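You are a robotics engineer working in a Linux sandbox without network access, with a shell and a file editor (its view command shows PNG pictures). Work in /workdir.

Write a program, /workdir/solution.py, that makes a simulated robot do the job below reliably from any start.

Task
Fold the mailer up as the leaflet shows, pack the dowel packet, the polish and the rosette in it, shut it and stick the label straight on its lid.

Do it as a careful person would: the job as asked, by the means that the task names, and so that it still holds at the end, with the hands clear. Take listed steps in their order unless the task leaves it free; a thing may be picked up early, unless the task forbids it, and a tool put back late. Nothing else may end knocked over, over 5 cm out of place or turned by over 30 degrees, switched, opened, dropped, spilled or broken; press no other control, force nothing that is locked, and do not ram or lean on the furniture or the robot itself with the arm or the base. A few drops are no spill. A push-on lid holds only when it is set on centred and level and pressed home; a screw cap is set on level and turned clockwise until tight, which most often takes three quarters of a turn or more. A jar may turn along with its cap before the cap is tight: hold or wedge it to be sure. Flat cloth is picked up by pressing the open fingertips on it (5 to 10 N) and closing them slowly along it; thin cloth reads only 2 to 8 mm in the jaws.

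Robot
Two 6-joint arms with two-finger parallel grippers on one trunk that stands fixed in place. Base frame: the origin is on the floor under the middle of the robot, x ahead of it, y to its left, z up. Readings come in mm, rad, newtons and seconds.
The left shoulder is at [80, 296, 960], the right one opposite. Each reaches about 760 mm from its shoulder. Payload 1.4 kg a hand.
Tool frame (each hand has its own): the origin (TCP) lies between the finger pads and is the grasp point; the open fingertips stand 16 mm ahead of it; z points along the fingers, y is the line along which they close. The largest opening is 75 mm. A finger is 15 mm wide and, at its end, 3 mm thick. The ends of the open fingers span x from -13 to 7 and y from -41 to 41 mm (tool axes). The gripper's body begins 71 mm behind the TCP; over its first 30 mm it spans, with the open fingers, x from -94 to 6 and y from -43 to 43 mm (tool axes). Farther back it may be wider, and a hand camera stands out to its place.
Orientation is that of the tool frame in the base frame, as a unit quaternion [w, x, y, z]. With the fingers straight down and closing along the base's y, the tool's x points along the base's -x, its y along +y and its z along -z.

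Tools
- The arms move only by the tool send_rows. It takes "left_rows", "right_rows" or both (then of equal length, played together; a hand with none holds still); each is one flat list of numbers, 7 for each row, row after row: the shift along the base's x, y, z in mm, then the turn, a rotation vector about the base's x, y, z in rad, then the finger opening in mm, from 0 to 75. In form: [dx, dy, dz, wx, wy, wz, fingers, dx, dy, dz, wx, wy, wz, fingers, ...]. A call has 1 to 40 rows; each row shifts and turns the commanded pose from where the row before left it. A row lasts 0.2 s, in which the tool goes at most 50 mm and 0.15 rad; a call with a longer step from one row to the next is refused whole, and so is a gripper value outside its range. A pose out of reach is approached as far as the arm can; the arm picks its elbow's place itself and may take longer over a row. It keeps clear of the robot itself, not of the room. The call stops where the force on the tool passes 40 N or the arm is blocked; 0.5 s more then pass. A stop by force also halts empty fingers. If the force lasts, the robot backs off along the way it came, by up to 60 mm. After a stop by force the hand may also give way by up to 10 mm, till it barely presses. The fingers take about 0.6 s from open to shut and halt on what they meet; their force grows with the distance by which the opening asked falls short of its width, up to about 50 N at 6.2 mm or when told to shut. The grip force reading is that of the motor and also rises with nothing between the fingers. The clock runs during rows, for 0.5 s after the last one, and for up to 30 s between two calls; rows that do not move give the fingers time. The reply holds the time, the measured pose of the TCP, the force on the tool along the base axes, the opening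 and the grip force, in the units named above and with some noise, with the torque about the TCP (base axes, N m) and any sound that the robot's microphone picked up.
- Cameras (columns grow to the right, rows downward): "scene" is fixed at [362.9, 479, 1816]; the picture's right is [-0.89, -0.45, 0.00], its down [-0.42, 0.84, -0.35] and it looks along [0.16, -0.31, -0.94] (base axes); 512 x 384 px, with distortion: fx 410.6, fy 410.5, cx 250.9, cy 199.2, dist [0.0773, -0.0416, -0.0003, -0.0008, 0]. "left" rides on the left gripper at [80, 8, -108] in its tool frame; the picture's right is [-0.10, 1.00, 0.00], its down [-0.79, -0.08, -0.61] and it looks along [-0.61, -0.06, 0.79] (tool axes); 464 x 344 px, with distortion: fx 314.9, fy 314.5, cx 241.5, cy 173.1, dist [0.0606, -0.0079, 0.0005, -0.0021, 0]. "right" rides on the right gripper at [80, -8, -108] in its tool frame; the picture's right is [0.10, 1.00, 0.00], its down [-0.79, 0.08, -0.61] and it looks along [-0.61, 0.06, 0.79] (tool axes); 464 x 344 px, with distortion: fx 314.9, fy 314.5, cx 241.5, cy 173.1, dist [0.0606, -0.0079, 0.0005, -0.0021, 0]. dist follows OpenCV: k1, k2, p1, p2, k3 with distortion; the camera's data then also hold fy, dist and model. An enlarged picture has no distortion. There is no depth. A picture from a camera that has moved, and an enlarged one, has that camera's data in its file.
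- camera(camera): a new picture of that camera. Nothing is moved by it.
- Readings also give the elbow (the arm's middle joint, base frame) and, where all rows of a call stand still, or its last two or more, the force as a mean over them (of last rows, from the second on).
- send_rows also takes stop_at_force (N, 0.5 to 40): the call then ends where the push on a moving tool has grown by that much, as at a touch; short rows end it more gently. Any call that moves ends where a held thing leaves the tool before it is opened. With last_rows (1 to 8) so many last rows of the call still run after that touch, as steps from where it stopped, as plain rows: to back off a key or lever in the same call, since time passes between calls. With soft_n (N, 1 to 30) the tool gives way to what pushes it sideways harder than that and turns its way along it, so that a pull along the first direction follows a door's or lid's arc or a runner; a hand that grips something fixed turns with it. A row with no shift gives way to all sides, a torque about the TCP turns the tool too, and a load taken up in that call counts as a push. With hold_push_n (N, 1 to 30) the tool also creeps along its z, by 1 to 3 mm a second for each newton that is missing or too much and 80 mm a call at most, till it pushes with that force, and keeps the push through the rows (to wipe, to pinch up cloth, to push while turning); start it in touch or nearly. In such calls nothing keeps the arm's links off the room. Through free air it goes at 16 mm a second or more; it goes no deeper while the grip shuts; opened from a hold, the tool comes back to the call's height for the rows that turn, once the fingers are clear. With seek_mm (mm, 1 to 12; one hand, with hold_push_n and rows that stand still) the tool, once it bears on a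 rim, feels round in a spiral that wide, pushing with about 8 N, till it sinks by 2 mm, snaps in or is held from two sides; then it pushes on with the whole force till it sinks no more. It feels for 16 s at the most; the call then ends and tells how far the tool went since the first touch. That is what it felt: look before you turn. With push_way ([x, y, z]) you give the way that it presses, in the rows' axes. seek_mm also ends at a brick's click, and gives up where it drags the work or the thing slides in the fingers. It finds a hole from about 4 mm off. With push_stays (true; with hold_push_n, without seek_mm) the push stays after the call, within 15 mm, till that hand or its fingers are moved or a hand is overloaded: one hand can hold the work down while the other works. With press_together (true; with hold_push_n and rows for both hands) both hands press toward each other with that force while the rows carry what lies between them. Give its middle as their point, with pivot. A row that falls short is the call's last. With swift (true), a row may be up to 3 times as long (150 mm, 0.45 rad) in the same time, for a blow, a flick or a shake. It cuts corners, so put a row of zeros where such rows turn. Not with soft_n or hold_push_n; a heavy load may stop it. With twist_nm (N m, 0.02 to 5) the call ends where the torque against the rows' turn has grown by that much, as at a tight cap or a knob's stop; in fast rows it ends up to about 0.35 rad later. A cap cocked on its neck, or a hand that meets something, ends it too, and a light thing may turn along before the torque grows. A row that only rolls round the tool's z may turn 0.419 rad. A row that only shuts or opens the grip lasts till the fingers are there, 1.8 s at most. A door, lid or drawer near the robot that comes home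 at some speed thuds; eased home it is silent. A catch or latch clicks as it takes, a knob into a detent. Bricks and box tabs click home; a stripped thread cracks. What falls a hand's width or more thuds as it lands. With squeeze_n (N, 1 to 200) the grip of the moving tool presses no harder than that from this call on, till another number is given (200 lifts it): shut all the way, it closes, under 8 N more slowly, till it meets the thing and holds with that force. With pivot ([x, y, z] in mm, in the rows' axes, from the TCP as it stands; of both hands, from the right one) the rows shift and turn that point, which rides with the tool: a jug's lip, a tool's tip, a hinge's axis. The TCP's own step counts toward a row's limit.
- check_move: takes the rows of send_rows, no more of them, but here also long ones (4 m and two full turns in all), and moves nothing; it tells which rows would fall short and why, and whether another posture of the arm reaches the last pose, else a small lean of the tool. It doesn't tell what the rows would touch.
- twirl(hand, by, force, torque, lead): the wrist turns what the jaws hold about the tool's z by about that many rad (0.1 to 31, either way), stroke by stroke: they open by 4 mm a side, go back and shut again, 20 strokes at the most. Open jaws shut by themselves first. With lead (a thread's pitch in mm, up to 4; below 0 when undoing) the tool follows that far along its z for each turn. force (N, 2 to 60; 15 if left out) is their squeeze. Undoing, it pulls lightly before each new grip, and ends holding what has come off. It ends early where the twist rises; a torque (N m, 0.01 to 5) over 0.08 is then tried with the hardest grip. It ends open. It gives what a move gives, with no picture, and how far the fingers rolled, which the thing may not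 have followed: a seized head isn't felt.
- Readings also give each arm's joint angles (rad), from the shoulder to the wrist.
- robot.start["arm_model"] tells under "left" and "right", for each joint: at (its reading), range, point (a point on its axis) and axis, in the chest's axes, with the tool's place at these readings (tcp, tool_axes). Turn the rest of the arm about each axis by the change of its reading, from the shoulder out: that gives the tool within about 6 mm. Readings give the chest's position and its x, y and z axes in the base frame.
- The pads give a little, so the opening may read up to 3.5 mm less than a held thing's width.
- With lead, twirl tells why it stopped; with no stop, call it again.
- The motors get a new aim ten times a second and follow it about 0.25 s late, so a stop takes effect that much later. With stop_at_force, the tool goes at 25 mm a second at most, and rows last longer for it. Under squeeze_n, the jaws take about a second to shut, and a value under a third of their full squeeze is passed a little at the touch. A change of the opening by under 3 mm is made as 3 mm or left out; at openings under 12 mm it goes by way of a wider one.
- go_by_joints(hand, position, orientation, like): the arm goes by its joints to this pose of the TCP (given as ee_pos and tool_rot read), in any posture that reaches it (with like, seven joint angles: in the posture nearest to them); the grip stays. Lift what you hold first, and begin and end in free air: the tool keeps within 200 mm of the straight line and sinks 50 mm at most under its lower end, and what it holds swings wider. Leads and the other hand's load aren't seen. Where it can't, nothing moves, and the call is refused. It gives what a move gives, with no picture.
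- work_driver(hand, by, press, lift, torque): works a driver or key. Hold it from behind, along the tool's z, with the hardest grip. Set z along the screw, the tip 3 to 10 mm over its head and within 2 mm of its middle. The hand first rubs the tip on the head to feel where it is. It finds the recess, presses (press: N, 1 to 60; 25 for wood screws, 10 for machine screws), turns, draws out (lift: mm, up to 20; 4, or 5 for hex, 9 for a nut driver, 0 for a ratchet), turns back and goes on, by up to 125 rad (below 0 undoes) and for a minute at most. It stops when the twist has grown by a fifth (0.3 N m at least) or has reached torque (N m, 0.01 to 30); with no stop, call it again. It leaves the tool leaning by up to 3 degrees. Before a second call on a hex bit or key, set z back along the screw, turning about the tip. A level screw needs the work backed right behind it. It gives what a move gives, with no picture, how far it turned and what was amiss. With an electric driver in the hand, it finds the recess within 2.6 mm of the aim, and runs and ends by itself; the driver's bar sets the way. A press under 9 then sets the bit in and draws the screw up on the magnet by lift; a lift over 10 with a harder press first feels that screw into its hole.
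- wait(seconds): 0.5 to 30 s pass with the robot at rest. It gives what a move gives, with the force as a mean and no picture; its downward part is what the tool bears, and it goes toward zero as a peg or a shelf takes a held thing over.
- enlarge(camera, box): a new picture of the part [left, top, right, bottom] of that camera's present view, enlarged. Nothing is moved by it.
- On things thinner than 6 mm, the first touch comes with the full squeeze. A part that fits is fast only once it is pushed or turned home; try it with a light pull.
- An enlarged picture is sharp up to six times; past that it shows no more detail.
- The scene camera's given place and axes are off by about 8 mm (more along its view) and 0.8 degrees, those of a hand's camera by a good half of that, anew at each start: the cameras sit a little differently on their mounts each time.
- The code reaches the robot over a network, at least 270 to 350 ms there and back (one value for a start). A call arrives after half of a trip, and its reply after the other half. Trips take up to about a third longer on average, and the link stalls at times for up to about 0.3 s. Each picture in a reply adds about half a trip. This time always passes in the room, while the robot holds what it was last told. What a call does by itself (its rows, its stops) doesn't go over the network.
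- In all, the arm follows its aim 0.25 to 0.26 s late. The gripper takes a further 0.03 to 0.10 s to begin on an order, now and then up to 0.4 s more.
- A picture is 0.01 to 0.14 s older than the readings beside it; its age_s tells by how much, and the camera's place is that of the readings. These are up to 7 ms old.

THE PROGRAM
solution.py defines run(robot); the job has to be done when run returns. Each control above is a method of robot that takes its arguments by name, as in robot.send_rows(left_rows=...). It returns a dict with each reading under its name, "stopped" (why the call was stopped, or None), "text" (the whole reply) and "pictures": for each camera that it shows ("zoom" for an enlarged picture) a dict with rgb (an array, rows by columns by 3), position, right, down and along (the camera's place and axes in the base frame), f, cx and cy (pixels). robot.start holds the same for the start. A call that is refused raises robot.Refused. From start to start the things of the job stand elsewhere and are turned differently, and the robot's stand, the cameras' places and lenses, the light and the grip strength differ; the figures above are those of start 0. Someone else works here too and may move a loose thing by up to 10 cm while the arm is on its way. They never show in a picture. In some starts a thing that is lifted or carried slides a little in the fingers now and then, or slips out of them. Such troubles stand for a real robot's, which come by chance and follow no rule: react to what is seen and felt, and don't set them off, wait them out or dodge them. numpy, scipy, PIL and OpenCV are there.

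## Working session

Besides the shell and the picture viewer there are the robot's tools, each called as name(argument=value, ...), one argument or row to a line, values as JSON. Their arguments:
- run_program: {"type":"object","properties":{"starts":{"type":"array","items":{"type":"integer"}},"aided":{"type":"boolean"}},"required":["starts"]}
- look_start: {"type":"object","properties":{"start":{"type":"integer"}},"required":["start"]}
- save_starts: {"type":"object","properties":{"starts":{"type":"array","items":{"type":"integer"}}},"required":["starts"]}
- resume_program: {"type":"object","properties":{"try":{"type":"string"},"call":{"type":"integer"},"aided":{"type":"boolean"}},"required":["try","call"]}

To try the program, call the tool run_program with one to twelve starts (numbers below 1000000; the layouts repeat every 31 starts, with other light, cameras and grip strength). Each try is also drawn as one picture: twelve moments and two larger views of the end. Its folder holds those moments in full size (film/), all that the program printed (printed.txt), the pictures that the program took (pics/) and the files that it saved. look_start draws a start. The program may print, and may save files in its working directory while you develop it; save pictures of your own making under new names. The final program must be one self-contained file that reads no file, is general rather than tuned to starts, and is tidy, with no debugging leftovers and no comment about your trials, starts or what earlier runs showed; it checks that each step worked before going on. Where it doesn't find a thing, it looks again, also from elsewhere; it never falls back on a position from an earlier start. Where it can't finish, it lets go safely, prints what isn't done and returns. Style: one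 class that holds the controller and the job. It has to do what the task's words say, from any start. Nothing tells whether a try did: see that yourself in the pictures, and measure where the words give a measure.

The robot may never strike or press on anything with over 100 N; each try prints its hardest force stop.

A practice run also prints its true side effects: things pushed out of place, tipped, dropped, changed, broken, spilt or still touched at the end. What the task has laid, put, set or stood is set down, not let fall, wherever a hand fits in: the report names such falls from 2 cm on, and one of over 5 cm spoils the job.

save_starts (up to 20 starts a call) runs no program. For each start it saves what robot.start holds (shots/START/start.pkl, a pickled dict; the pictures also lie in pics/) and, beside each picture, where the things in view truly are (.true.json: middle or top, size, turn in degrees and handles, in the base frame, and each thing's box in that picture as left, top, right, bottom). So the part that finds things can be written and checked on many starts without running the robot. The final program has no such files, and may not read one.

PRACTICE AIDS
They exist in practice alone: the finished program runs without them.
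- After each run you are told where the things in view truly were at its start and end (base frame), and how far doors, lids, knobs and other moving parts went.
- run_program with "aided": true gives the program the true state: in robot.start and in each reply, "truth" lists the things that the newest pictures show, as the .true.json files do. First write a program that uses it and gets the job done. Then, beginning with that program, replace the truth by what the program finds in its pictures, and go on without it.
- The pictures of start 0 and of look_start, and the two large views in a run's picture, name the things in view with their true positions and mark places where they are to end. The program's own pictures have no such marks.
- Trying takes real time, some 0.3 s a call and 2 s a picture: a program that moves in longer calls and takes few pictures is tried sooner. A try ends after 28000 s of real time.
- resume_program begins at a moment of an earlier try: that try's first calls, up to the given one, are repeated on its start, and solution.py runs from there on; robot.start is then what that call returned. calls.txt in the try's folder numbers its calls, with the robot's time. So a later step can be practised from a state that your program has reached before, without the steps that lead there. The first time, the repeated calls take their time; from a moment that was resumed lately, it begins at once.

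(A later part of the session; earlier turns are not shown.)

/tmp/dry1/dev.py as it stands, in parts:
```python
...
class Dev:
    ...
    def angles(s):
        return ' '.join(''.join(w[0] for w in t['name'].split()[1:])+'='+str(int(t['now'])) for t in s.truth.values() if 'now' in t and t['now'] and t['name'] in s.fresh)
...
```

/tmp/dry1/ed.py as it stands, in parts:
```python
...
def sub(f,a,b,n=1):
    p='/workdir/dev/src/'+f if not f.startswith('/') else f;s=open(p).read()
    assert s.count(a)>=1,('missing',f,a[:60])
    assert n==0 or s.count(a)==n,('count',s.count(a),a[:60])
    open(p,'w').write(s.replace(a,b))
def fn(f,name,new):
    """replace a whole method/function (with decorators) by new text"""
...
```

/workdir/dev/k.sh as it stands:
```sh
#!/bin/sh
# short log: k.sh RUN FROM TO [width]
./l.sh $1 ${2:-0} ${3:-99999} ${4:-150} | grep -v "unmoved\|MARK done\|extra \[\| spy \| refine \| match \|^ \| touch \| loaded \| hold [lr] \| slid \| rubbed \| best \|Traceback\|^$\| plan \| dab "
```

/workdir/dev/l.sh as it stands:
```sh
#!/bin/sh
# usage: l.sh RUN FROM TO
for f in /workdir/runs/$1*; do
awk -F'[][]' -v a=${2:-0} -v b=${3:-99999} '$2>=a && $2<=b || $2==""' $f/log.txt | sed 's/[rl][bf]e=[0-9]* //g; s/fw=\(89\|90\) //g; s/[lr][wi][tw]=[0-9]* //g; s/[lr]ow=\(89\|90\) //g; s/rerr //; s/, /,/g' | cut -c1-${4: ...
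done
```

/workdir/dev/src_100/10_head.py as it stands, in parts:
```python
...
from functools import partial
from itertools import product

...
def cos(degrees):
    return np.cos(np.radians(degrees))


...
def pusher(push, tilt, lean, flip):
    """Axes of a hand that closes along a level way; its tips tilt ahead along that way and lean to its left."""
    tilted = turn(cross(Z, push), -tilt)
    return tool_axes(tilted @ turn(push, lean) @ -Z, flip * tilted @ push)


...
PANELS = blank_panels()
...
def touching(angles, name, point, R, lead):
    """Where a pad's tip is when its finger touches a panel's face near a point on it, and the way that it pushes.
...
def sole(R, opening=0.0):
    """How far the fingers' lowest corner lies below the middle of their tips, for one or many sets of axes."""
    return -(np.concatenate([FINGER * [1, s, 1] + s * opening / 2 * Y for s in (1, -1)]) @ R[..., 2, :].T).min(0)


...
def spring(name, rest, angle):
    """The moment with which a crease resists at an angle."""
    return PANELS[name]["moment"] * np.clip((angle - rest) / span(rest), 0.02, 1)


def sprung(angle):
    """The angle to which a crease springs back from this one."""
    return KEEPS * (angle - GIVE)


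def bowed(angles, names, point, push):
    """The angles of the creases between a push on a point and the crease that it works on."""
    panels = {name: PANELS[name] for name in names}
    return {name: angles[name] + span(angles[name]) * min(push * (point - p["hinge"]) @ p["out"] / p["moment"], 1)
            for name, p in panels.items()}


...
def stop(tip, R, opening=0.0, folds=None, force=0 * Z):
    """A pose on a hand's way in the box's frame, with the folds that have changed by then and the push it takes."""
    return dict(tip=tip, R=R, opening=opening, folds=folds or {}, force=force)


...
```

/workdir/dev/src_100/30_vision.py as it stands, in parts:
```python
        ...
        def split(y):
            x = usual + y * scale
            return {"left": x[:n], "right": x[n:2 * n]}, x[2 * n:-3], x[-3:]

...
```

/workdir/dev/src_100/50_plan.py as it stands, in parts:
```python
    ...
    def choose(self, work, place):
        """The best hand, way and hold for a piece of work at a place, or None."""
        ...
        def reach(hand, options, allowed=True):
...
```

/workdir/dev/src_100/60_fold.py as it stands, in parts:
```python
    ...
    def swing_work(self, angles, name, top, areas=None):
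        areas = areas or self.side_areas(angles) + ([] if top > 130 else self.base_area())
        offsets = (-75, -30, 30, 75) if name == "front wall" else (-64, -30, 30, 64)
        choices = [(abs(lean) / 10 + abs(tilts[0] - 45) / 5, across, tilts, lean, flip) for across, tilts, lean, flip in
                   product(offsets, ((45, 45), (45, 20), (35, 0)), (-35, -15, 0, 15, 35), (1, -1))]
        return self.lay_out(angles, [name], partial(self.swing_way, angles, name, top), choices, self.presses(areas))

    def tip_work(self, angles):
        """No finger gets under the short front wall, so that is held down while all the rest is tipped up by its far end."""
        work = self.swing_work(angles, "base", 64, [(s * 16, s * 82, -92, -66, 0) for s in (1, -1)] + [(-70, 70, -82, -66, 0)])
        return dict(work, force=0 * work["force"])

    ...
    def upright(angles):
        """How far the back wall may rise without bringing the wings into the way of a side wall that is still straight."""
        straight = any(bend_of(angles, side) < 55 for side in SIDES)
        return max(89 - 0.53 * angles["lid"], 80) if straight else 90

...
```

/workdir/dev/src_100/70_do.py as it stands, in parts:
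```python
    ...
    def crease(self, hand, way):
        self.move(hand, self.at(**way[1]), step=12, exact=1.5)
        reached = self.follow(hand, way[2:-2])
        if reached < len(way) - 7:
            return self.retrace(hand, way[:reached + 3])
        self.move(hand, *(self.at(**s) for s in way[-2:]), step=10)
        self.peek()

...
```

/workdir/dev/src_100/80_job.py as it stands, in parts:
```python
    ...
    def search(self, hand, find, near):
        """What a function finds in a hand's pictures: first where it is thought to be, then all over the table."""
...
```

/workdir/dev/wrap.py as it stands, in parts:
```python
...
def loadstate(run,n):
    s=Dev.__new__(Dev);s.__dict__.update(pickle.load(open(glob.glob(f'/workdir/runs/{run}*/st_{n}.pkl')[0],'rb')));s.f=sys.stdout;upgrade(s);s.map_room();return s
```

```bash
cd /workdir/dev; grep -n "^def span" -A4 src/10_head.py; grep -n "^def touching" -A16 src/10_head.py; grep -n "^def pusher" -A8 src/10_head.py; grep -n "^HAND" -B3 -A12 src/10_head.py; sed -n 60,89p src/10_head.py; for n in 57 62 41; do awk '/fold raise the back wall/{c++} c==1' /workdir/runs/099_start$n/log.txt | head -24 | grep -v "refine" | cut -c1-150 | sed 's/plan \[.*\] extra \[[^]]*\]//'; done
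```

```text
372:def span(rest):
373-    """How far a crease that rests at an angle bends on before it gives way."""
374-    return max(rest, 0) * (1 / KEEPS - 1) + GIVE
375-
376-
341:def touching(angles, name, point, R, lead):
342-    """Where a pad's tip is when its finger touches a panel's face near a point on it, and the way that it pushes.
343-
344-    The finger is the one on the side of the tool's y given by lead; with lead 0 the fingers are shut."""
345-    (axes, shift), face = panel_frames(angles)[name], -1 if point[2] else 1
346-    finger = np.concatenate([FINGER * [1, side, 1] for side in ([lead] if lead else [1, -1])]) @ R.T @ axes
347-    depth = (face * finger[over(name, finger + point), 2]).max(initial=0)
348-    return axes @ (point - face * depth * Z) + shift, face * axes[:, 2]
349-
350-
351-def sole(R, opening=0.0):
352-    """How far the fingers' lowest corner lies below the middle of their tips, for one or many sets of axes."""
353-    return -(np.concatenate([FINGER * [1, s, 1] + s * opening / 2 * Y for s in (1, -1)]) @ R[..., 2, :].T).min(0)
354-
355-
356-def finger_gap(card, tips, Rs, openings):
357-    """How near the fingers come to a tree of the card's points, up to 7 mm, in one or many poses."""
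169:def pusher(push, tilt, lean, flip):
170-    """Axes of a hand that closes along a level way; its tips tilt ahead along that way and lean to its left."""
171-    tilted = turn(cross(Z, push), -tilt)
172-    return tool_axes(tilted @ turn(push, lean) @ -Z, flip * tilted @ push)
173-
174-
175-def grip_pose(foot, heading, lean):
176-    """Where the fingertips are, and the hand's axes, when it grips a thing that stands at a place."""
177-    R = turn(Z, heading) @ pusher(X, 0, lean, -1)
47-ARM_USUAL = np.r_[np.zeros(10), -0.022, np.zeros(10), -5, 0, -2, -3]
48-
49-# Balls that cover a hand, from the fingertips back: x, y, z from the tips, the finger they ride on, radius.
50:HAND = np.array([(x, s * y, z, s, r) for x, y, z, r in
51-                 [(0, 1, -5, 6), (-1, 2, -17, 7), (-13, 2, -20, 7), (-4, 5, -38, 10), (-24, 5, -40, 10),
52-                  (-7, 9, -60, 13), (-30, 9, -60, 13), (-50, 9, -66, 13),
53-                  (-10, 12, -80, 15), (-44, 12, -80, 15), (-78, 12, -82, 15)] for s in (-1, 1)]
54-                + [(x, y, -101, 0, 17) for x in (-9, -44, -78) for y in (-40, -14, 14, 40)]
55-                + [(-44, 0, -140, 0, 36), (-44, 0, -182, 0, 38), (8, 0, -135, 0, 14), (35, 0, -133, 0, 13),
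56-                   (58, 0, -130, 0, 13), (84, 0, -127, 0, 26)], float)
57-# Points along the four edges of a finger, from the tip of its pad.
58-FINGER = np.array([(x, y, -back) for back in np.arange(0, 56, 1.5)
59-                   for x in (7, -7 - 0.75 * back) for y in (0, np.interp(back, (0, 2, 28, 58), (1.5, 3, 7, 19)))])
60-# Balls along the links: link, part of its length, offset toward the wrist's motor, radius.
61-ARM = [(2, 1.0, 64, 44), (2, 0.5, 14, 44), (1, 1.0, 0, 46), (1, 0.8, 0, 42), (1, 0.6, 0, 46), (1, 0.4, 0, 52),
62-       (1, 0.2, 0, 54), (1, 0.0, 0, 56), (0, 0.6, 0, 60), (0, 0.25, 0, 60)]
# Balls along the links: link, part of its length, offset toward the wrist's motor, radius.
ARM = [(2, 1.0, 64, 44), (2, 0.5, 14, 44), (1, 1.0, 0, 46), (1, 0.8, 0, 42), (1, 0.6, 0, 46), (1, 0.4, 0, 52),
       (1, 0.2, 0, 54), (1, 0.0, 0, 56), (0, 0.6, 0, 60), (0, 0.25, 0, 60)]
RADII = np.r_[HAND[:, 4], [ball[3] for ball in ARM]]
UPPER_ARM = len(RADII) - 2
# How much nearer each ball may come to the card and the table while the fingers work on them.
TOUCH = np.r_[[60] * 6, [16] * 16, np.zeros(len(RADII) - 22)]

# The blank's right half: parent, a point on the hinge, the way out from the hinge, outline.
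HALF_BLANK = {
    "base": (None, (0, -51.6), (0, 1), [(0, -51.6), (93.2, -51.6), (93.2, 51.6), (0, 51.6)]),
    "front wall": ("base", (0, -51.6), (0, -1),
                   [(0, -93), (5.2, -94.4), (9.1, -98.2), (10.5, -103.8), (89.7, -103.8), (89.7, -51.6), (0, -51.6)]),
    "back wall": ("base", (0, 51.6), (0, 1), [(0, 51.6), (89.7, 51.6), (89.7, 104.6), (0, 104.6)]),
    "lid": ("back wall", (0, 104.6), (0, 1), [(0, 104.6), (81.5, 104.6), (81.5, 204), (0, 204)]),
    "tuck": ("lid", (0, 204), (0, 1),
             [(0, 204), (77, 204), (77, 229.5), (75.6, 237), (70.7, 245.3), (63, 250.2), (55, 251.7), (0, 251.7)]),
    "front ear": ("front wall", (89.7, -72), (1, 0),
                  [(89.7, -101.8), (111, -100.4), (135.5, -85.8), (135.5, -58.3), (131.5, -54), (89.7, -54)]),
    "back ear": ("back wall", (89.7, 72), (1, 0),
                 [(89.7, 54.7), (131.5, 54.7), (135.7, 58.5), (135.7, 86), (111, 100.6), (89.7, 102.3)]),
    "wing": ("lid", (81.5, 137), (1, 0), [(81.5, 107), (88.5, 108.3), (96.5, 112), (104.5, 118.5), (112, 127.5),
                                          (125.4, 149.5), (125.4, 182.5), (81.5, 197.5)]),
    "outer wall": ("base", (93.2, 0), (1, 0),
                   [(93.2, -51.6), (100, -52.6), (146.2, -52.6), (146.2, 52.4), (100, 52.4), (93.2, 51.6)]),
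    "wall top": ("outer wall", (146.2, 0), (1, 0), [(146.2, -48.8), (153.15, -48.4), (153.15, 48.4), (146.2, 48.8)]),
    "inner wall": ("wall top", (153.15, 0), (1, 0), [(153.15, -48.4), (202, -45.7), (202, -9), (204.4, -8),
                                                     (204.4, 8), (202, 9), (202, 45.7), (153.15, 48.4)]),
}
# For some panels: the last one in their row, the row's length, and how far out it is pushed once it stands upright.
[204] fold raise the back wall None
[205] best 40.0 6 120
[205] target [528.8, 121.1, -1.9] 46.3 ('left', 22, [529.0, 121.0, -2.0], [-55.0, 0.0, 5.0])
[210] touch l tipM [-45.8, -2.7, 6.8] err [0.4, -2.7, -1.1] rerr 0.5 F [-0.8, 0.1, 6.9] g 59.9
[215] rubbed l tipM [-49.5, 3.8, 7.1] err [1.5, 2.0, 0.3] rerr 0.6 F [1.1, -0.3, 6.3] g 59.8
[216] spy [-81.2, 3.0, 2.3] yaw -0.5 30.2 39
[217] rubbed l tipM [-54.4, 2.9, 6.8] err [3.5, 1.0, -0.0] rerr 0.4 F [0.9, 0.6, 5.9] g 59.8
[218] spy [-83.9, 3.0, 2.2] yaw 0.1 29.8 39
[219] rubbed l tipM [-61.9, 2.8, 4.1] err [3.1, 0.9, -2.7] rerr 0.4 F [-0.5, 0.1, 5.5] g 59.8
[220] spy [-86.8, 1.9, -0.4] yaw 0.9 26.9 32
[221] slid l tipM [-56.8, 1.9, 4.1] err [-1.7, 1.9, -0.1] rerr 0.8 F [-0.2, 2.1, 1.6] g 59.9
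[222] slid l tipM [-54.9, 1.7, 4.2] err [0.3, 1.7, 0.1] rerr 0.7 F [0.4, 1.5, 1.3] g 59.9
[223] slid l tipM [-60.2, 1.5, 4.1] err [-5.0, 1.5, -0.0] rerr 1.4 F [-3.1, -0.6, 5.5] g 60.1
[224] slid l tipM [-62.7, 7.9, 3.3] err [-7.5, 7.9, -0.9] rerr 2.7 F [-2.2, 1.7, 5.0] g 60.1
[225] slid l tipM [-62.3, 5.7, 2.7] err [-7.1, 5.7, -1.4] rerr 2.4 F [-2.7, 2.0, 3.9] g 60.0
[226] slid l tipM [-63.2, 11.0, 2.8] err [-8.0, 11.0, -1.3] rerr 2.7 F [-3.2, 2.7, 4.8] g 60.0
[230] match 1 96.0 644.9 []
[230] seen [519.8, 126.7, -5.2] fw=8 l=17 | true lw=0 (([520.0, 124.0, 743.0], -5.0), ([519.0, 120.0, 742.0], -5.0)) 0.2
[230] MARK relocated t 790.9
[156] fold raise the back wall 8.3
[156] plan left (0.0, -64, (45, 45), 0, -1) 8.3 [-129.6, -29.4, 7.0] [0.5, 0.4, -0.8] [-0.9, 0.2, -0.5] 0.0 12.6
[163] hold r tipM [-136.4, -32.5, -0.8] err [-6.8, -3.1, -7.8] rerr 1.8 F [-0.8, 0.6, 13.9] g 0.0
[167] [0, 16, 0]  l tipM [-65.6, 237.8, 21.6] err [-1.6, -0.0, -1.3] rerr 0.7 F [1.9, 1.2, -1.1] g 0.0
[168] [2, 24, 7]  l tipM [-63.8, 224.1, 68.5] err [0.2, 1.2, -3.1] rerr 0.6 F [1.8, 1.4, -1.2] g 0.0
[169] [3, 33, 17]  l tipM [-63.4, 192.9, 115.3] err [0.7, 1.1, -1.7] rerr 0.6 F [1.2, 1.3, -1.9] g 0.0
[170] [3, 33, 27]  l tipM [-62.9, 170.3, 139.7] err [1.1, 2.6, -1.2] rerr 0.9 F [2.2, 2.3, -1.8] g 0.0
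[171] [3, 33, 38]  l tipM [-63.2, 139.3, 160.6] err [0.8, 1.5, -0.4] rerr 0.2 F [2.1, 2.1, -1.2] g 0.0
[172] [3, 33, 50]  l tipM [-63.7, 102.7, 176.6] err [0.3, -0.3, 1.4] rerr 0.4 F [2.1, 1.8, -0.5] g 0.0
[173] [3, 33, 62]  l tipM [-64.7, 61.7, 184.4] err [-0.7, -2.9, 2.2] rerr 0.5 F [2.3, 0.7, 0.1] g 0.0
[174] [3, 33, 75]  l tipM [-66.8, 21.6, 181.9] err [-2.8, -3.0, 1.7] rerr 1.0 F [0.6, 0.3, 0.4] g 0.0
[175] [0, 31, 88]  l tipM [-62.8, 3.0, 148.2] err [1.2, -1.4, 3.5] rerr 0.5 F [-0.2, 0.8, 0.3] g 0.0
[176] [29, 102]  l tipM [-63.5, -3.9, 107.9] err [0.5, -0.0, -0.3] rerr 0.4 F [-0.2, 0.9, 1.7] g 0.0
[177] [25, 115]  l tipM [-63.7, 0.7, 73.7] err [0.3, 0.2, -1.2] rerr 0.6 F [0.4, -0.0, 1.0] g 0.0
[178] [23, 129]  l tipM [-67.1, -3.7, 54.2] err [-3.1, 1.3, -2.5] rerr 0.7 F [0.2, 0.5, 0.3] g 0.0
[179] [23, 144]  l tipM [-64.9, -14.2, 39.2] err [-0.9, 2.6, -2.2] rerr 0.7 F [-0.5, 0.3, 0.7] g 0.0
[180] [23, 158]  l tipM [-65.3, -22.6, 21.4] err [-1.3, 2.0, -1.9] rerr 0.5 F [-1.5, 0.4, 1.0] g 0.0
[181] [23, 158]  l tipM [-60.6, -22.1, 22.2] err [3.4, 2.5, -1.1] rerr 1.2 F [-0.9, 0.7, 0.0] g 0.0
[182] peek fw=23 lfe=0 bw=10 lwt=0 lbe=0 l=17 | in ([491.0, 217.0, 743.0], 19.0)
[185] MARK done t 596.5
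[188] match 1 88.5 602.8 ['back wall']
[190] match 2 85.3 949.3 []
[122] fold raise the back wall None
[124] best 22.4 6 120
[124] target [445.4, 310.5, 30.8] 37.3 ('left', 7, [445.0, 311.0, 31.0], [-55.0, 0.0, 5.0])
[130] touch l tipM [-52.5, -0.5, 6.5] err [-6.3, -0.5, -1.5] rerr 1.4 F [0.1, 0.3, 5.7] g 59.9
[135] rubbed l tipM [-51.6, -0.6, 6.9] err [-3.7, -0.8, 0.4] rerr 0.9 F [-0.2, 0.4, 8.4] g 59.9
[136] spy [-81.7, -0.2, 3.1] yaw -0.2 21.2 25
[137] rubbed l tipM [-52.5, -0.4, 6.7] err [2.4, -0.6, 0.2] rerr 0.6 F [1.0, -0.7, 8.3] g 59.9
[138] spy [-84.3, -0.4, 2.9] yaw -0.4 22.8 27
[139] rubbed l tipM [-59.8, -0.3, 5.7] err [2.0, -0.5, -0.8] rerr 0.6 F [1.1, 0.0, 5.0] g 59.9
[140] spy [-90.3, -1.1, 1.4] yaw -0.3 20.9 32
[141] rubbed l tipM [-68.8, -0.9, 5.8] err [1.1, -1.1, -0.7] rerr 0.7 F [1.8, 0.0, 4.1] g 59.9
[142] spy [-99.6, -1.7, 1.8] yaw 0.3 20.5 46
[143] rubbed l tipM [-78.3, -1.2, 5.8] err [0.5, -1.4, -0.7] rerr 0.8 F [1.8, 1.5, 4.6] g 59.9
[144] spy [-94.4, -2.4, 1.7] yaw 2.2 20.7 40
[145] rubbed l tipM [-86.4, -1.0, 6.0] err [1.5, -1.2, -0.5] rerr 0.9 F [2.2, -0.5, 5.2] g 59.9
[146] spy [-101.6, -3.0, 1.6] yaw 2.4 21.9 46
[151] match 1 85.5 534.2 []
[151] seen [369.1, 280.2, -10.6] fw=24 l=14 | true low=0 (([372.0, 284.0, 743.0], -11.0), ([372.0, 280.0, 742.0], -11.0)) 1.3
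[151] target [445.4, 310.5, 30.8] 37.3 ('left', 8, [444.0, 310.0, 34.0], [-55.0, 0.0, 5.0])
[157] touch l tipM [-50.1, -1.1, 8.0] err [-3.9, -3.1, 0.1] rerr 1.0 F [0.7, -0.7, 8.4] g 59.9
[161] rubbed l tipM [-52.4, 2.8, 7.9] err [-5.4, -0.9, -0.1] rerr 1.3 F [1.3, -0.2, 7.2] g 59.9
[162] spy [-85.2, 2.3, 3.2] yaw -0.4 21.4 26
```

```bash
mkdir -p /workdir/dev/planar; cd /workdir/dev; cat > planar/bw.py <<'E'
from math import *
import numpy as np,sys
KE,GI=.655,15.3
def sim(path,ratio,mu,l0,b0=0,err=(0,0),log=False):
    """path: list of (y,z,incl) of finger tip relative to hinge"""
    a=[radians(b0),radians(l0)];mx=[b0/KE+GI,l0/KE+GI];cap=[135,135*ratio];st={}
    P=np.array(path,float);P[:,:2]+=err;pts=[]
    for p,q in zip(P,P[1:]):
        n=int(np.hypot(*(q-p)[:2])/.04)+1;pts+=np.linspace(p,q,n,endpoint=False).tolist()
    prof=[(0,0),(0,1.5),(2,3),(28,7),(58,19),(87,22)];prev={}
    for i,(y,z,inc) in enumerate(pts):
        u=(cos(radians(inc)),sin(radians(inc)));n=(-u[1],u[0])
        K=(53*cos(a[0]),53*sin(a[0]));d=(cos(a[0]+a[1]),sin(a[0]+a[1]));m=(-d[1],d[0])
        T=[0,0]
        for j in(0,1):
            g=degrees(a[j]);mx[j]=max(mx[j],g);r=KE*(mx[j]-GI);T[j]-=cap[j]*(g-r)/(mx[j]-r)
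        gl=(.103*50+.032*123)*d[0];T[1]-=gl;T[0]-=gl+(.06*26+.135*53)*cos(a[0])
        cs=[]
        for k,(b,t) in enumerate(prof[:5]):
            x=(y+b*u[0]+t*n[0]-K[0],z+b*u[1]+t*n[1]-K[1]);s=x[0]*d[0]+x[1]*d[1];pen=x[0]*m[0]+x[1]*m[1]
            if 0<s<147 and 0<pen<5: cs.append((k,x,m,pen,s))
        E=(K[0]+147*d[0]-y,K[1]+147*d[1]-z);b=E[0]*u[0]+E[1]*u[1];t=E[0]*n[0]+E[1]*n[1]
        for k in range(1,5):
            (b1,t1),(b2,t2)=prof[k],prof[k+1]
            if b1<=b<b2:
                sl=(t2-t1)/(b2-b1);c=1/hypot(1,sl);pen=(t1+sl*(b-b1)-t)*c
                if 0<pen<5: cs.append((9,(147*d[0],147*d[1]),(c*(n[0]-sl*u[0]),c*(n[1]-sl*u[1])),pen,-b))
        new={};Ft=0
        for k,x,nn,pen,s in cs:
            N=1.*pen;f=st.get(k,0)+1.*(s-prev.get(k,s));f=max(-mu*N,min(mu*N,f));st[k]=f;new[k]=s
            F=(N*nn[0]+f*nn[1],N*nn[1]-f*nn[0]);M=x[0]*F[1]-x[1]*F[0];T[1]+=M;T[0]+=M+K[0]*F[1]-K[1]*F[0]
        prev=new;st={k:st[k] for k in new}
        a[0]=max(0,a[0]+T[0]*1.6e-5);a[1]+=T[1]*1.6e-5
        if log and i%500==0: print(round(y),round(z),round(degrees(a[0])),round(degrees(a[1])),[(c[0],round(c[4])) for c in cs])
    return round(mx[0]),round(mx[1])
def way(reach,l0=15,rest=0,tilts=(45,45),top=158,angles=None):
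    out=[]
    for A in (rest+(top-rest)*np.linspace(0,1,int((top-rest)/14)+3)**1.2 if angles is None else angles):
        R=reach(A,l0);sp=lambda r:r*(1/.64-1)+14
        push=134.5*np.clip((A-rest)/sp(rest),.02,1)/(R+3);ph=l0+sp(l0)*min(push*(R-53)/122,1)
        inc=90-np.interp(A,(45,130),tilts);e=lambda g:np.array([cos(radians(g)),sin(radians(g))])
        depth=max(t*cos(radians(inc-A-ph))+b*sin(radians(inc-A-ph)) for b,t in[(0,1.5),(2,3),(28,7),(56,18)] if b<200-R or b<3)
        if 200-R<56 and 200-R>2:
            b=200-R;depth=max(depth,np.interp(b,(0,2,28,58),(1.5,3,7,19))*cos(radians(inc-A-ph))+b*sin(radians(inc-A-ph)))
        p=53*e(A)+(R-53)*e(A+ph)-depth*e(A+ph+90);out.append((*p,inc))
    return [(out[0][0]+20,out[0][1],out[0][2])]+out
if __name__=='__main__':
    old=lambda A,l:np.interp(A,(75,120),(185,80));new=lambda A,l:np.interp(A+l,(38,60,115),(185,132,80))
    for nm,f in(('old',old),('100',new)):
        for mu in(.3,.5):
            print(nm,mu,[(r,sim(way(f),r,mu,15)) for r in(.6,.66,.72,.78,.84,.9)],flush=True)
E
time python3 planar/bw.py
```

```text
old 0.3 [(0.6, (15, 63)), (0.66, (15, 62)), (0.72, (21, 65)), (0.78, (51, 147)), (0.84, (80, 123)), (0.9, (156, 38))]
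old 0.5 [(0.6, (15, 63)), (0.66, (17, 64)), (0.72, (30, 66)), (0.78, (59, 141)), (0.84, (73, 127)), (0.9, (155, 39))]
100 0.3 [(0.6, (15, 168)), (0.66, (15, 167)), (0.72, (15, 167)), (0.78, (17, 166)), (0.84, (35, 155)), (0.9, (155, 39))]
100 0.5 [(0.6, (15, 168)), (0.66, (15, 167)), (0.72, (15, 167)), (0.78, (15, 166)), (0.84, (19, 164)), (0.9, (45, 147))]
real	0m1.694s
user	0m1.425s
sys	0m0.042s
```

```bash
cd /workdir/dev/planar; cat > /tmp/a.py <<'E'
import sys;sys.path.insert(0,'/workdir/dev/planar')
from bw import *
def worst(w,l0=15):
    out=[]
    for mu in(.35,.55):
        for err in((0,0),(3,4),(-3,-4)):
            for r in(.7,.74,.78,.82,.86,.9,.94,.98):
                b,l=sim(w,r,mu,l0,err=err)
                if b>135 and l<65: break
            else: r=1.1
            out.append(r)
    return out,sim(w,.9,.5,l0)
I=np.interp
C={'old':(lambda A,l:I(A,(75,120),(185,80)),{}),
'165':(lambda A,l:I(A,(0,8,75,120),(185,165,165,80)),{}),
'150':(lambda A,l:I(A,(0,16,75,120),(185,150,150,80)),{}),
'140-165':(lambda A,l:I(A,(0,16,75,120),(185,140,165,80)),{}),
'120-150':(lambda A,l:I(A,(0,16,75,120),(185,120,150,80)),{}),
'150late':(lambda A,l:I(A,(0,16,95,140),(185,150,160,80)),{}),
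'150 flat':(lambda A,l:I(A,(0,16,75,120),(185,150,150,80)),dict(tilts=(58,45))),
'120 flat':(lambda A,l:I(A,(0,16,75,120),(185,120,130,80)),dict(tilts=(58,45))),
}
for k,(f,kw) in C.items(): print(k,*worst(way(f,**kw)),flush=True)
E
time python3 /tmp/a.py
```

```text
old [0.86, 0.9, 0.86, 0.9, 0.94, 0.9] (155, 39)
165 [0.86, 0.86, 0.86, 0.9, 0.9, 0.86] (155, 38)
150 [0.86, 0.86, 0.82, 0.86, 0.9, 0.86] (155, 38)
140-165 [0.82, 0.86, 0.82, 0.86, 0.9, 0.86] (155, 38)
120-150 [0.82, 0.82, 0.82, 0.86, 0.86, 0.86] (155, 38)
150late [0.86, 0.86, 0.82, 0.86, 0.9, 0.86] (155, 38)
150 flat [0.82, 0.86, 0.82, 0.86, 0.9, 0.86] (155, 38)
120 flat [0.78, 0.78, 0.78, 0.82, 0.86, 0.82] (155, 38)
real	0m14.078s
user	0m13.393s
sys	0m0.040s
```

```bash
cd /workdir/dev; for n in 66 74; do awk '/MARK lift the lid/{c++} c>=1' /workdir/runs/100_start$n/log.txt | awk '/fold tip up the blank -?[0-9]/{d++} d==1' | head -20 | cut -c1-190 | sed 's/plan \[.*\] extra//'; done; ./k.sh 100_start66 50 110 200 | head -20; cat > /tmp/a.py <<'E'
import glob,re
for f in sorted(glob.glob('/workdir/runs/099*/log.txt')+glob.glob('/workdir/runs/100*/log.txt')):
    L=open(f).read().split('\n')
    for i,l in enumerate(L):
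        if 'fold tip up' in l and 'plan' in L[i+1]:
            pre=[x for x in L[:i] if ' seen ' in x][-1]
            g=lambda x,k:(re.search(r'\b'+k+r'=(-?\d+)',x) or [0,'?'])[1]
            a,b=pre.split('| true')
            pk=next((x for x in L[i:] if ' peek ' in x),'');post=next((x for x in L[i:] if ' seen ' in x),'| true').split('| true')
            print(f.split('/')[3][:11],'pre',g(a,'bw'),g(a,'l'),'T',g(b,'l'),'|',re.search(r'plan (.*\))',L[i+1])[1],'peek',g(pk,'fw'),g(pk,'bw'),g(pk,'l'),'post',g(post[0],'fw'),g(post[0],'l'),g(post[1],'l'));break
E
python3 /tmp/a.py
```

```text
[151] fold tip up the blank 13.1
[151] plan right (0.0, -30, (45, 45), 0, 1) 13.1 [-40.2, -88.5, 4.6] [-0.0, 0.2, -1.0] [1.0, 0.2, 0.0] 36.0 15.0
[153] refine left [-1.3, 0.9, -0.0] 73.0 75
[155] hold l tipM [-37.9, -88.1, 2.5] err [2.3, 0.4, -2.1] rerr 0.8 F [-0.5, 0.5, 18.9] g 36.0
[157] refine right [-0.5, 1.9, -0.6] 119.2 152
[159] [0, 11, 1, 0, 0]  [0. 0. 0.] r tipM [-30.1, 236.6, 10.4] err [-0.1, 1.3, 0.2] rerr 0.5 F [1.1, 1.8, 0.9] g 0.0
[160] [1, 17, 6, 7, 7]  [-0.  -0.5 -0.3] r tipM [-29.8, 219.1, 77.9] err [0.2, -0.7, -4.7] rerr 0.5 F [0.2, 0.4, -1.3] g 0.0
[161] [2, 22, 10, 17, 17]  [0.1 0.5 1. ] r tipM [-29.7, 181.3, 150.0] err [0.3, -0.4, -1.6] rerr 0.3 F [0.0, 0.9, -2.3] g 0.0
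[162] [2, 22, 10, 28, 28]  [0.2 0.8 1.4] r tipM [-29.9, 149.7, 191.0] err [0.1, 1.1, -2.1] rerr 0.6 F [0.3, 1.3, -2.2] g 0.0
[163] [2, 22, 10, 39, 39]  [0.2 0.7 1.6] r tipM [-30.1, 106.8, 231.5] err [-0.1, 1.0, 2.2] rerr 0.2 F [2.9, 3.3, -1.5] g 0.0
[164] [2, 22, 10, 51, 51]  [0.1 0.2 1.2] r tipM [-28.7, 50.9, 262.8] err [1.3, -3.3, 5.7] rerr 1.3 F [1.7, 1.6, -0.7] g 0.0
[165] [2, 22, 10, 64, 64]  [0.  0.6 0.7] r tipM [-30.7, -5.9, 276.3] err [-0.8, -1.7, 2.2] rerr 0.7 F [2.1, 2.8, -1.5] g 0.0
[166] peek fw=2 rfe=0 row=0 lfe=0 bw=-1 low=0 rwt=0 lwt=0 liw=0 lbe=0 | in ([345.0, 165.0, 745.0], -179.0)
[169] MARK done t 544.5
[173] match 1 89.2 449.2 ['back wall', 'front wall']
[175] match 2 86.9 827.5 []
[175] seen [344.7, 169.4, -179.5] fw=5 l=10 | true bw=-1 low=0 rbe=0 lwt=0 l=11 lbe=0 t=0 (([345.0, 165.0, 743.0], -179.0), ([345.0, 169.0, 742.0], -179.0)) 1.9
[175] MARK tip up the blank t 561.0
[175] fold tip up the blank None
[177] best -inf 6 120
[104] fold tip up the blank 10.0
[104] plan left (3.5, -64, (45, 45), 35, -1) 10.0 [-49.0, -84.1, 5.7] [0.0, 0.4, -0.9] [-1.0, 0.0, 0.0] 62.0 15.0
[108] refine right [0.9, -0.6, -1.0] 174.2 200
[110] hold r tipM [-49.2, -90.1, -0.2] err [-0.1, -6.0, -5.8] rerr 1.2 F [0.4, 0.8, 18.6] g 62.0
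[112] refine left [-0.8, -0.5, -1.4] 39.3 48
[114] [0, 11, 0, 0, 0]  [0. 0. 0.] l tipM [-64.5, 233.7, 7.1] err [-0.5, -1.2, -2.9] rerr 0.6 F [2.0, 1.7, -0.5] g 0.0
[115] [1, 17, 5, 7, 7]  [-0.3  0.3  0.7] l tipM [-63.5, 221.7, 77.9] err [0.5, 1.2, -2.4] rerr 0.1 F [2.0, 2.4, -0.9] g 0.0
[116] [2, 22, 9, 17, 17]  [-0.6  0.3  1.2] l tipM [-64.6, 185.3, 148.4] err [-0.6, 0.9, -0.3] rerr 0.7 F [1.4, 1.7, -1.0] g 0.0
[117] [2, 22, 9, 28, 28]  [-0.4  0.1  1.1] l tipM [-63.6, 154.1, 190.8] err [0.4, 1.6, 0.7] rerr 0.2 F [1.3, 1.5, -0.2] g 0.0
[118] [2, 22, 9, 39, 39]  [-0.2 -0.2  0.9] l tipM [-62.2, 111.8, 228.3] err [1.8, 0.7, 1.3] rerr 0.5 F [0.9, 2.3, 0.3] g 0.0
[119] [2, 22, 9, 51, 51]  [-0.5 -0.3  0.7] l tipM [-63.1, 60.2, 258.4] err [0.9, -0.2, 2.3] rerr 0.2 F [0.6, 2.7, 0.8] g 0.0
[120] [2, 22, 9, 64, 64]  [-0.5 -0.3  0.4] l tipM [-63.6, 2.7, 274.9] err [0.4, 0.1, 0.6] rerr 0.3 F [1.2, 2.5, 0.8] g 0.0
[121] peek fw=35 bw=12 lfe=0 l=32 t=1 | in ([504.0, 157.0, 807.0], -4.0)
[124] MARK done t 425.5
[126] match 1 85.8 593.9 ['front wall', 'back wall']
[128] match 2 84.0 1035.0 []
[128] seen [509.9, 176.6, -3.9] fw=12 l=16 | true fw=11 bw=0 lfe=0 low=0 l=14 t=1 (([507.0, 189.0, 743.0], -3.0), ([506.0, 185.0, 742.0], -3.0)) 3.0
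[128] MARK tip up the blank t 442.1
[128] fold raise the back wall -1.0
[128] plan left (3.5, 30, (45, 45), 35, -1) -1.0 [-185.4, -0.4, 4.6] [0.2, 0.3, -0.9] [-0.8, -0.5, -0.3] 0.0 16.9
[51] survey right 10 68.0 True
[56] seen [356.6,163.9,-81.3]  | true  (([362.0,164.0,743.0],-81.0),([358.0,164.0,741.0],-81.0)) 0.1
[56] MARK STEP find the blank t 153.2
[56] fold lift the lid 2.7
[75] up l tipM [-30.3,138.5,122.8] err [-3.3,-26.9,-19.5] 7.5 F [0.2,2.6,-0.9] g 70.0
[76] peek l=3 | in ([362.0,164.0,743.0],-81.0)
[78] FAILURE the left hand cannot reach [587. 226. 786.] ['fold_once','carry_out','scoop','move','trace','inverse']
[82] seen [356.5,164.1,-81.3] bw=2 | true  (([362.0,164.0,743.0],-81.0),([358.0,164.0,741.0],-81.0)) 0.6
[82] fold lift the lid 3.8
[100] up l tipM [-27.4,157.2,128.3] err [-0.4,-8.3,-12.3] 2.9 F [-0.0,5.3,0.3] g 70.3
[101] peek bw=13 l=36 t=4 | in ([362.0,164.0,743.0],-81.0)
[109] seen [356.5,164.1,-81.3] bw=1 l=10 | true l=11 t=0 (([362.0,164.0,743.0],-81.0),([358.0,164.0,742.0],-81.0)) 2.0
[109] MARK lift the lid t 326.8
[109] fold tip up the blank None
job.Failure: there is no place at which the hands reach the mailer
099_start36 pre ? 15 T ? | left (0.0, 30, (45, 45), 0, -1) peek 57 13 30 post 25 15 14
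099_start37 pre ? 12 T 11 | left (0.0, -64, (45, 45), 0, -1) peek 56 11 32 post 21 17 15
099_start41 pre ? 11 T 10 | left (5.5, -64, (35, 0), 35, -1) peek 58 10 29 post 22 14 13
099_start51 pre ? 11 T 10 | right (0.0, 64, (45, 45), 0, 1) peek 49 11 30 post 19 15 14
099_start53 pre ? 11 T 10 | right (0.0, 64, (45, 45), 0, 1) peek 52 11 29 post 20 15 14
099_start54 pre 1 11 T 10 | left (3.5, -64, (45, 45), 35, -1) peek 42 15 30 post 15 17 14
099_start57 pre ? 11 T 10 | left (1.5, -64, (45, 45), 15, -1) peek 2 -2 ? post 4 12 11
099_start59 pre 4 9 T 6 | left (1.5, 30, (45, 45), 15, -1) peek 32 22 18 post 11 10 8
099_start60 pre ? 12 T 11 | left (1.5, 30, (45, 20), 15, -1) peek 38 13 33 post 15 16 15
099_start62 pre ? 11 T 10 | left (0.0, -64, (45, 45), 0, -1) peek 57 11 31 post 23 15 14
099_start63 pre ? 11 T 11 | left (1.5, -30, (45, 20), 15, -1) peek 55 12 33 post 22 15 15
099_start64 pre 2 9 T 8 | left (0.0, 64, (45, 45), 0, -1) peek 56 16 27 post 22 14 12
100_start36 pre ? 13 T ? | left (0.0, 30, (45, 45), 0, -1) peek 58 11 31 post 22 15 13
100_start37 pre ? 13 T 11 | left (0.0, -64, (45, 45), 0, -1) peek 45 12 34 post 18 17 15
100_start51 pre ? 11 T 11 | right (0.0, 64, (45, 20), 0, 1) peek 45 11 31 post 18 16 15
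100_start53 pre ? 11 T 10 | right (0.0, 64, (45, 45), 0, 1) peek 53 11 30 post 21 16 14
100_start54 pre 3 12 T 10 | left (0.0, -30, (45, 45), 0, -1) peek 57 17 29 post 22 14 13
100_start59 pre 3 10 T 6 | left (1.5, 30, (45, 45), 15, -1) peek 58 21 20 post 26 14 8
100_start61 pre ? 12 T 11 | left (1.5, -30, (45, 20), 15, -1) peek 55 12 33 post 21 16 15
100_start65 pre ? 11 T 10 | left (1.5, 30, (45, 45), 15, -1) peek 56 11 32 post 20 14 14
100_start66 pre 1 11 T ? | right (0.0, -30, (45, 45), 0, 1) peek 2 -1 ? post 5 10 11
100_start69 pre 5 9 T 8 | left (1.5, -64, (45, 45), 15, -1) peek 58 19 23 post 26 14 10
100_start71 pre 4 11 T 9 | left (0.0, -64, (45, 45), 0, -1) peek 58 17 25 post 28 12 10
100_start74 pre ? 11 T 10 | left (3.5, -64, (45, 45), 35, -1) peek 35 12 32 post 12 16 14
```

```bash
cd /workdir/dev; cat > /tmp/p1.py <<'E'
from ed import *
fn('60_fold.py','swing_way','''    @staticmethod
    def swing_marks(name, rest, top):
        """The angles to which a row of panels is pushed, how far out, and the angles at which its crease would rest.

        A finger that slides inward under load folds the lid rather than the back wall, so it eases off while it does."""
        def stroke(end):
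            return rest + (end - rest) * np.linspace(0, 1, int((end - rest) / 14) + 3) ** 1.2

        _, length, far, near = ROWS[name]
        if name != "back wall":
            return [(angle, np.interp(angle, (rest, rest + 16, 75 + rest / 2, 120), (length - 13, far, far, near)), rest)
                    for angle in stroke(top)]
        first = stroke(max(92, rest + 25))
        eased = max(sprung(first[-1]), rest)
        return ([(angle, np.interp(angle - rest, (0, 16), (length - 15, far)), rest) for angle in first]
                + [(eased + 24, (far + near) / 2, eased)] + [(angle, near, eased) for angle in np.linspace(eased + 18, top, 7)])

    def swing_way(self, angles, name, top, across, tilts, lean, flip):
        """The shut fingers go under the end of a raised row of panels and push it round its first crease."""
        panel, way, (last, length, *_) = PANELS[name], [], ROWS[name]
        for angle, reach, rest in self.swing_marks(name, angles.get(name, 0), top):
            point = (panel["hinge"] + across * panel["axis"] + reach * panel["out"]) * [1, 1, 0]
            chain = [n for n in PANELS[last]["chain"]
                     if name in PANELS[n]["chain"] and (point - PANELS[n]["hinge"]) @ panel["out"] > 0]
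            R = pusher(-panel["out"], np.interp(angle, (45, 130), tilts), lean, flip)
            push = spring(name, rest, angle) / (reach + 3)
            folds = {**bowed(angles, chain[:-1], point, push), name: angle, **({"front wall": angle} if name == "base" else {})}
            tip, normal = touching({**angles, **folds}, chain[0], point, R, 0)
            tip[2] = max(tip[2], 1.5 + sole(R))
            way.append(stop(tip, R, 0, folds, push * normal))
        first, rest = way[0], angles.get(name, 0)
        outside = first["tip"] + np.interp(rest, (15, 60), (max(26, length / 10), 14)) * panel["out"] + 14 * max(-cos(rest), 0) * Z
        return [stop(outside + 45 * Z + 8 * panel["out"], first["R"]), stop(outside, first["R"])] + way
''')
E
grep -n "ROWS\[" src/*.py; cat ed.py
```

```text
src/60_fold.py:19:        push, reach = -panel["out"], ROWS[name][1]
src/60_fold.py:60:        panel, rest, (last, length, near) = PANELS[name], angles.get(name, 0), ROWS[name]
src/80_job.py:38:            face, reach, _ = ROWS[name]
import re
def sub(f,a,b,n=1):
    p='/workdir/dev/src/'+f if not f.startswith('/') else f;s=open(p).read()
    assert s.count(a)>=1,('missing',f,a[:60])
    assert n==0 or s.count(a)==n,('count',s.count(a),a[:60])
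    open(p,'w').write(s.replace(a,b))
def fn(f,name,new):
    """replace a whole method/function (with decorators) by new text"""
    p='/workdir/dev/src/'+f;s=open(p).read()
    m=re.search(r'^( *)(@staticmethod\n *)?def '+name+r'\(',s,re.M);assert m,name
    ind=m.group(1);rest=s[m.end():]
    e=re.search(r'\n+(?='+(ind+r'(def |@|# -)' if ind else r'\S')+')',rest)
    end=m.end()+(e.start() if e else len(rest.rstrip('\n')))
    if not new.strip(): s=s[:m.start()].rstrip('\n')+s[end:]
    else: s=s[:m.start()]+new.strip('\n')+s[end:]
    open(p,'w').write(s)
def add(f,new):
    p='/workdir/dev/src/'+f;s=open(p).read() if __import__('os').path.exists(p) else ''
    open(p,'w').write(s.rstrip('\n')+('\n\n' if s else '\n')+new.strip('\n')+'\n')
```

```bash
cd /workdir/dev; cat > /tmp/p1.py <<'E'
from ed import *
fn('60_fold.py','swing_way','''    @staticmethod
    def swing_marks(name, rest, top):
        """The angles to which a row of panels is pushed, how far out, and the angles at which its crease would rest.

        A finger that slides inward under load folds the lid rather than the back wall, so it eases off while it does."""
        _, length, far, near = ROWS[name]
        end = max(92, rest + 25) if name == "back wall" else top
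        angles = rest + (end - rest) * np.linspace(0, 1, int((end - rest) / 14) + 3) ** 1.2
        reaches = np.interp(angles - rest, (0, 16), (length - 13, far))
        if name != "back wall":
            return list(zip(angles, reaches + np.interp(angles, (75, 120), (0, near - far)), repeat(rest)))
        eased = max(sprung(end), rest)
        return [*zip(angles, reaches, repeat(rest)), (eased + 24, (far + near) / 2, eased),
                *zip(np.linspace(eased + 18, top, 7), repeat(near), repeat(eased))]

    def swing_way(self, angles, name, top, across, tilts, lean, flip):
        """The shut fingers go under the end of a raised row of panels and push it round its first crease."""
        panel, way, (last, length, *_) = PANELS[name], [], ROWS[name]
        for angle, reach, rest in self.swing_marks(name, angles.get(name, 0), top):
            point = (panel["hinge"] + across * panel["axis"] + reach * panel["out"]) * [1, 1, 0]
            chain = [n for n in PANELS[last]["chain"]
                     if name in PANELS[n]["chain"] and (point - PANELS[n]["hinge"]) @ panel["out"] > 0]
            R = pusher(-panel["out"], np.interp(angle, (45, 130), tilts), lean, flip)
            push = spring(name, rest, angle) / (reach + 3)
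            folds = {**bowed(angles, chain[:-1], point, push), name: angle, **({"front wall": angle} if name == "base" else {})}
            tip, normal = touching({**angles, **folds}, chain[0], point, R, 0)
            tip[2] = max(tip[2], 1.5 + sole(R))
            way.append(stop(tip, R, 0, folds, push * normal))
        first, rest = way[0], angles.get(name, 0)
        outside = first["tip"] + np.interp(rest, (15, 60), (max(26, length / 10), 14)) * panel["out"] + 14 * max(-cos(rest), 0) * Z
        return [stop(outside + 45 * Z + 8 * panel["out"], first["R"]), stop(outside, first["R"])] + way
''')
sub('80_job.py','face, reach, _ = ROWS[name]','face, reach, *_ = ROWS[name]')
sub('10_head.py','''# For some panels: the last one in their row, the row's length, and how far out it is pushed once it stands upright.
ROWS = {"front wall": ("front wall", 52.2, 39), "back wall": ("tuck", 200.1, 80), "base": ("tuck", 303.3, 80),
        "left outer wall": ("left inner wall", 108.8, 84), "right outer wall": ("right inner wall", 108.8, 84)}''',
'''# For some panels: the last one in their row, the row's length, and how far out it is pushed before and once it is upright.
ROWS = {"front wall": ("front wall", 52.2, 39, 39), "back wall": ("tuck", 200.1, 150, 80), "base": ("tuck", 303.3, 276, 276),
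        "left outer wall": ("left inner wall", 108.8, 96, 84), "right outer wall": ("right inner wall", 108.8, 96, 84)}''')
sub('10_head.py','import product','import product, repeat')
sub('60_fold.py','work = self.swing_work(angles, "base", 64,','work = self.swing_work({**angles, "front wall": 0}, "base", 64,')
E
python3 /tmp/p1.py; grep -n "import" src/10_head.py; sh build.sh; cat > /tmp/a.py <<'E'
import sys;sys.path.insert(0,'/workdir/dev/planar')
import bw
from wrap import *
for r,n in((36,139),(37,150),(51,164),(53,112),(54,141),(59,133),(61,133),(65,153),(71,173),(74,128)):
    s=loadstate(f'100_start{r}',n);w=s.swing_work(s.angles,'back wall',158);p=s.choose(w,s.place)
    print(r,p and (round(p['score']),p['settings']))
    if r in(36,54):
        way=[(x['tip'][1]-51.6,x['tip'][2],45) for x in p['way'][1:]];print(np.round(way)[:,:2].tolist())
        print([[(ra,bw.sim(way,ra,mu,15,err=e)) for ra in(.7,.74,.78,.82,.86,.9)] for mu,e in((.5,(0,0)),(.5,(3,4)))])
s=loadstate('100_start66',175);p=s.choose(s.tip_work(s.angles),s.place);print(p and p['score'])
E
./r.sh /tmp/a.py
```

```text
6:import re
7:from collections import Counter
8:from functools import partial
9:from itertools import product, repeat
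11:import cv2
12:import numpy as np
13:from scipy.ndimage import distance_transform_edt, map_coordinates, uniform_filter1d
14:from scipy.optimize import least_squares
15:from scipy.sparse import csr_matrix
16:from scipy.sparse.csgraph import dijkstra
17:from scipy.spatial import cKDTree
18:from scipy.spatial.distance import cdist
19:from scipy.spatial.transform import Rotation
36 (-2, (1.5, -30, (45, 45), -15, -1))
[[213.0, 20.0], [187.0, 20.0], [164.0, 50.0], [119.0, 86.0], [101.0, 107.0], [77.0, 125.0], [49.0, 139.0], [17.0, 147.0], [-17.0, 147.0], [-51.0, 138.0], [12.0, 114.0], [26.0, 77.0], [4.0, 81.0], [-18.0, 79.0], [-38.0, 72.0], [-54.0, 60.0], [-68.0, 44.0], [-76.0, 25.0]]
[[(0.7, (48, 145)), (0.74, (137, 63)), (0.78, (146, 47)), (0.82, (149, 41)), (0.86, (150, 39)), (0.9, (150, 38))], [(0.7, (41, 147)), (0.74, (125, 72)), (0.78, (135, 56)), (0.82, (142, 44)), (0.86, (145, 40)), (0.9, (147, 38))]]
37 (2, (0.0, -64, (45, 45), 0, -1))
51 (1, (0.0, 30, (45, 45), 0, 1))
53 (2, (0.0, 30, (45, 45), 0, 1))
54 (1, (0.0, -30, (45, 45), 0, -1))
[[210.0, 36.0], [184.0, 36.0], [159.0, 63.0], [114.0, 93.0], [96.0, 112.0], [72.0, 129.0], [44.0, 141.0], [13.0, 147.0], [-19.0, 146.0], [-51.0, 138.0], [11.0, 114.0], [25.0, 77.0], [2.0, 81.0], [-19.0, 78.0], [-39.0, 70.0], [-55.0, 58.0], [-68.0, 42.0], [-76.0, 24.0]]
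[[(0.7, (43, 148)), (0.74, (136, 65)), (0.78, (146, 48)), (0.82, (149, 43)), (0.86, (150, 41)), (0.9, (151, 40))], [(0.7, (15, 38)), (0.74, (15, 38)), (0.78, (15, 38)), (0.82, (15, 38)), (0.86, (15, 38)), (0.9, (15, 38))]]
59 None
61 (-2, (0.0, -64, (45, 45), 0, -1))
65 (-2, (0.0, -30, (45, 45), 0, -1))
71 (-1, (0.0, -64, (45, 45), 0, -1))
74 (-6, (1.5, -64, (45, 45), 15, -1))
13.94798032307982
```

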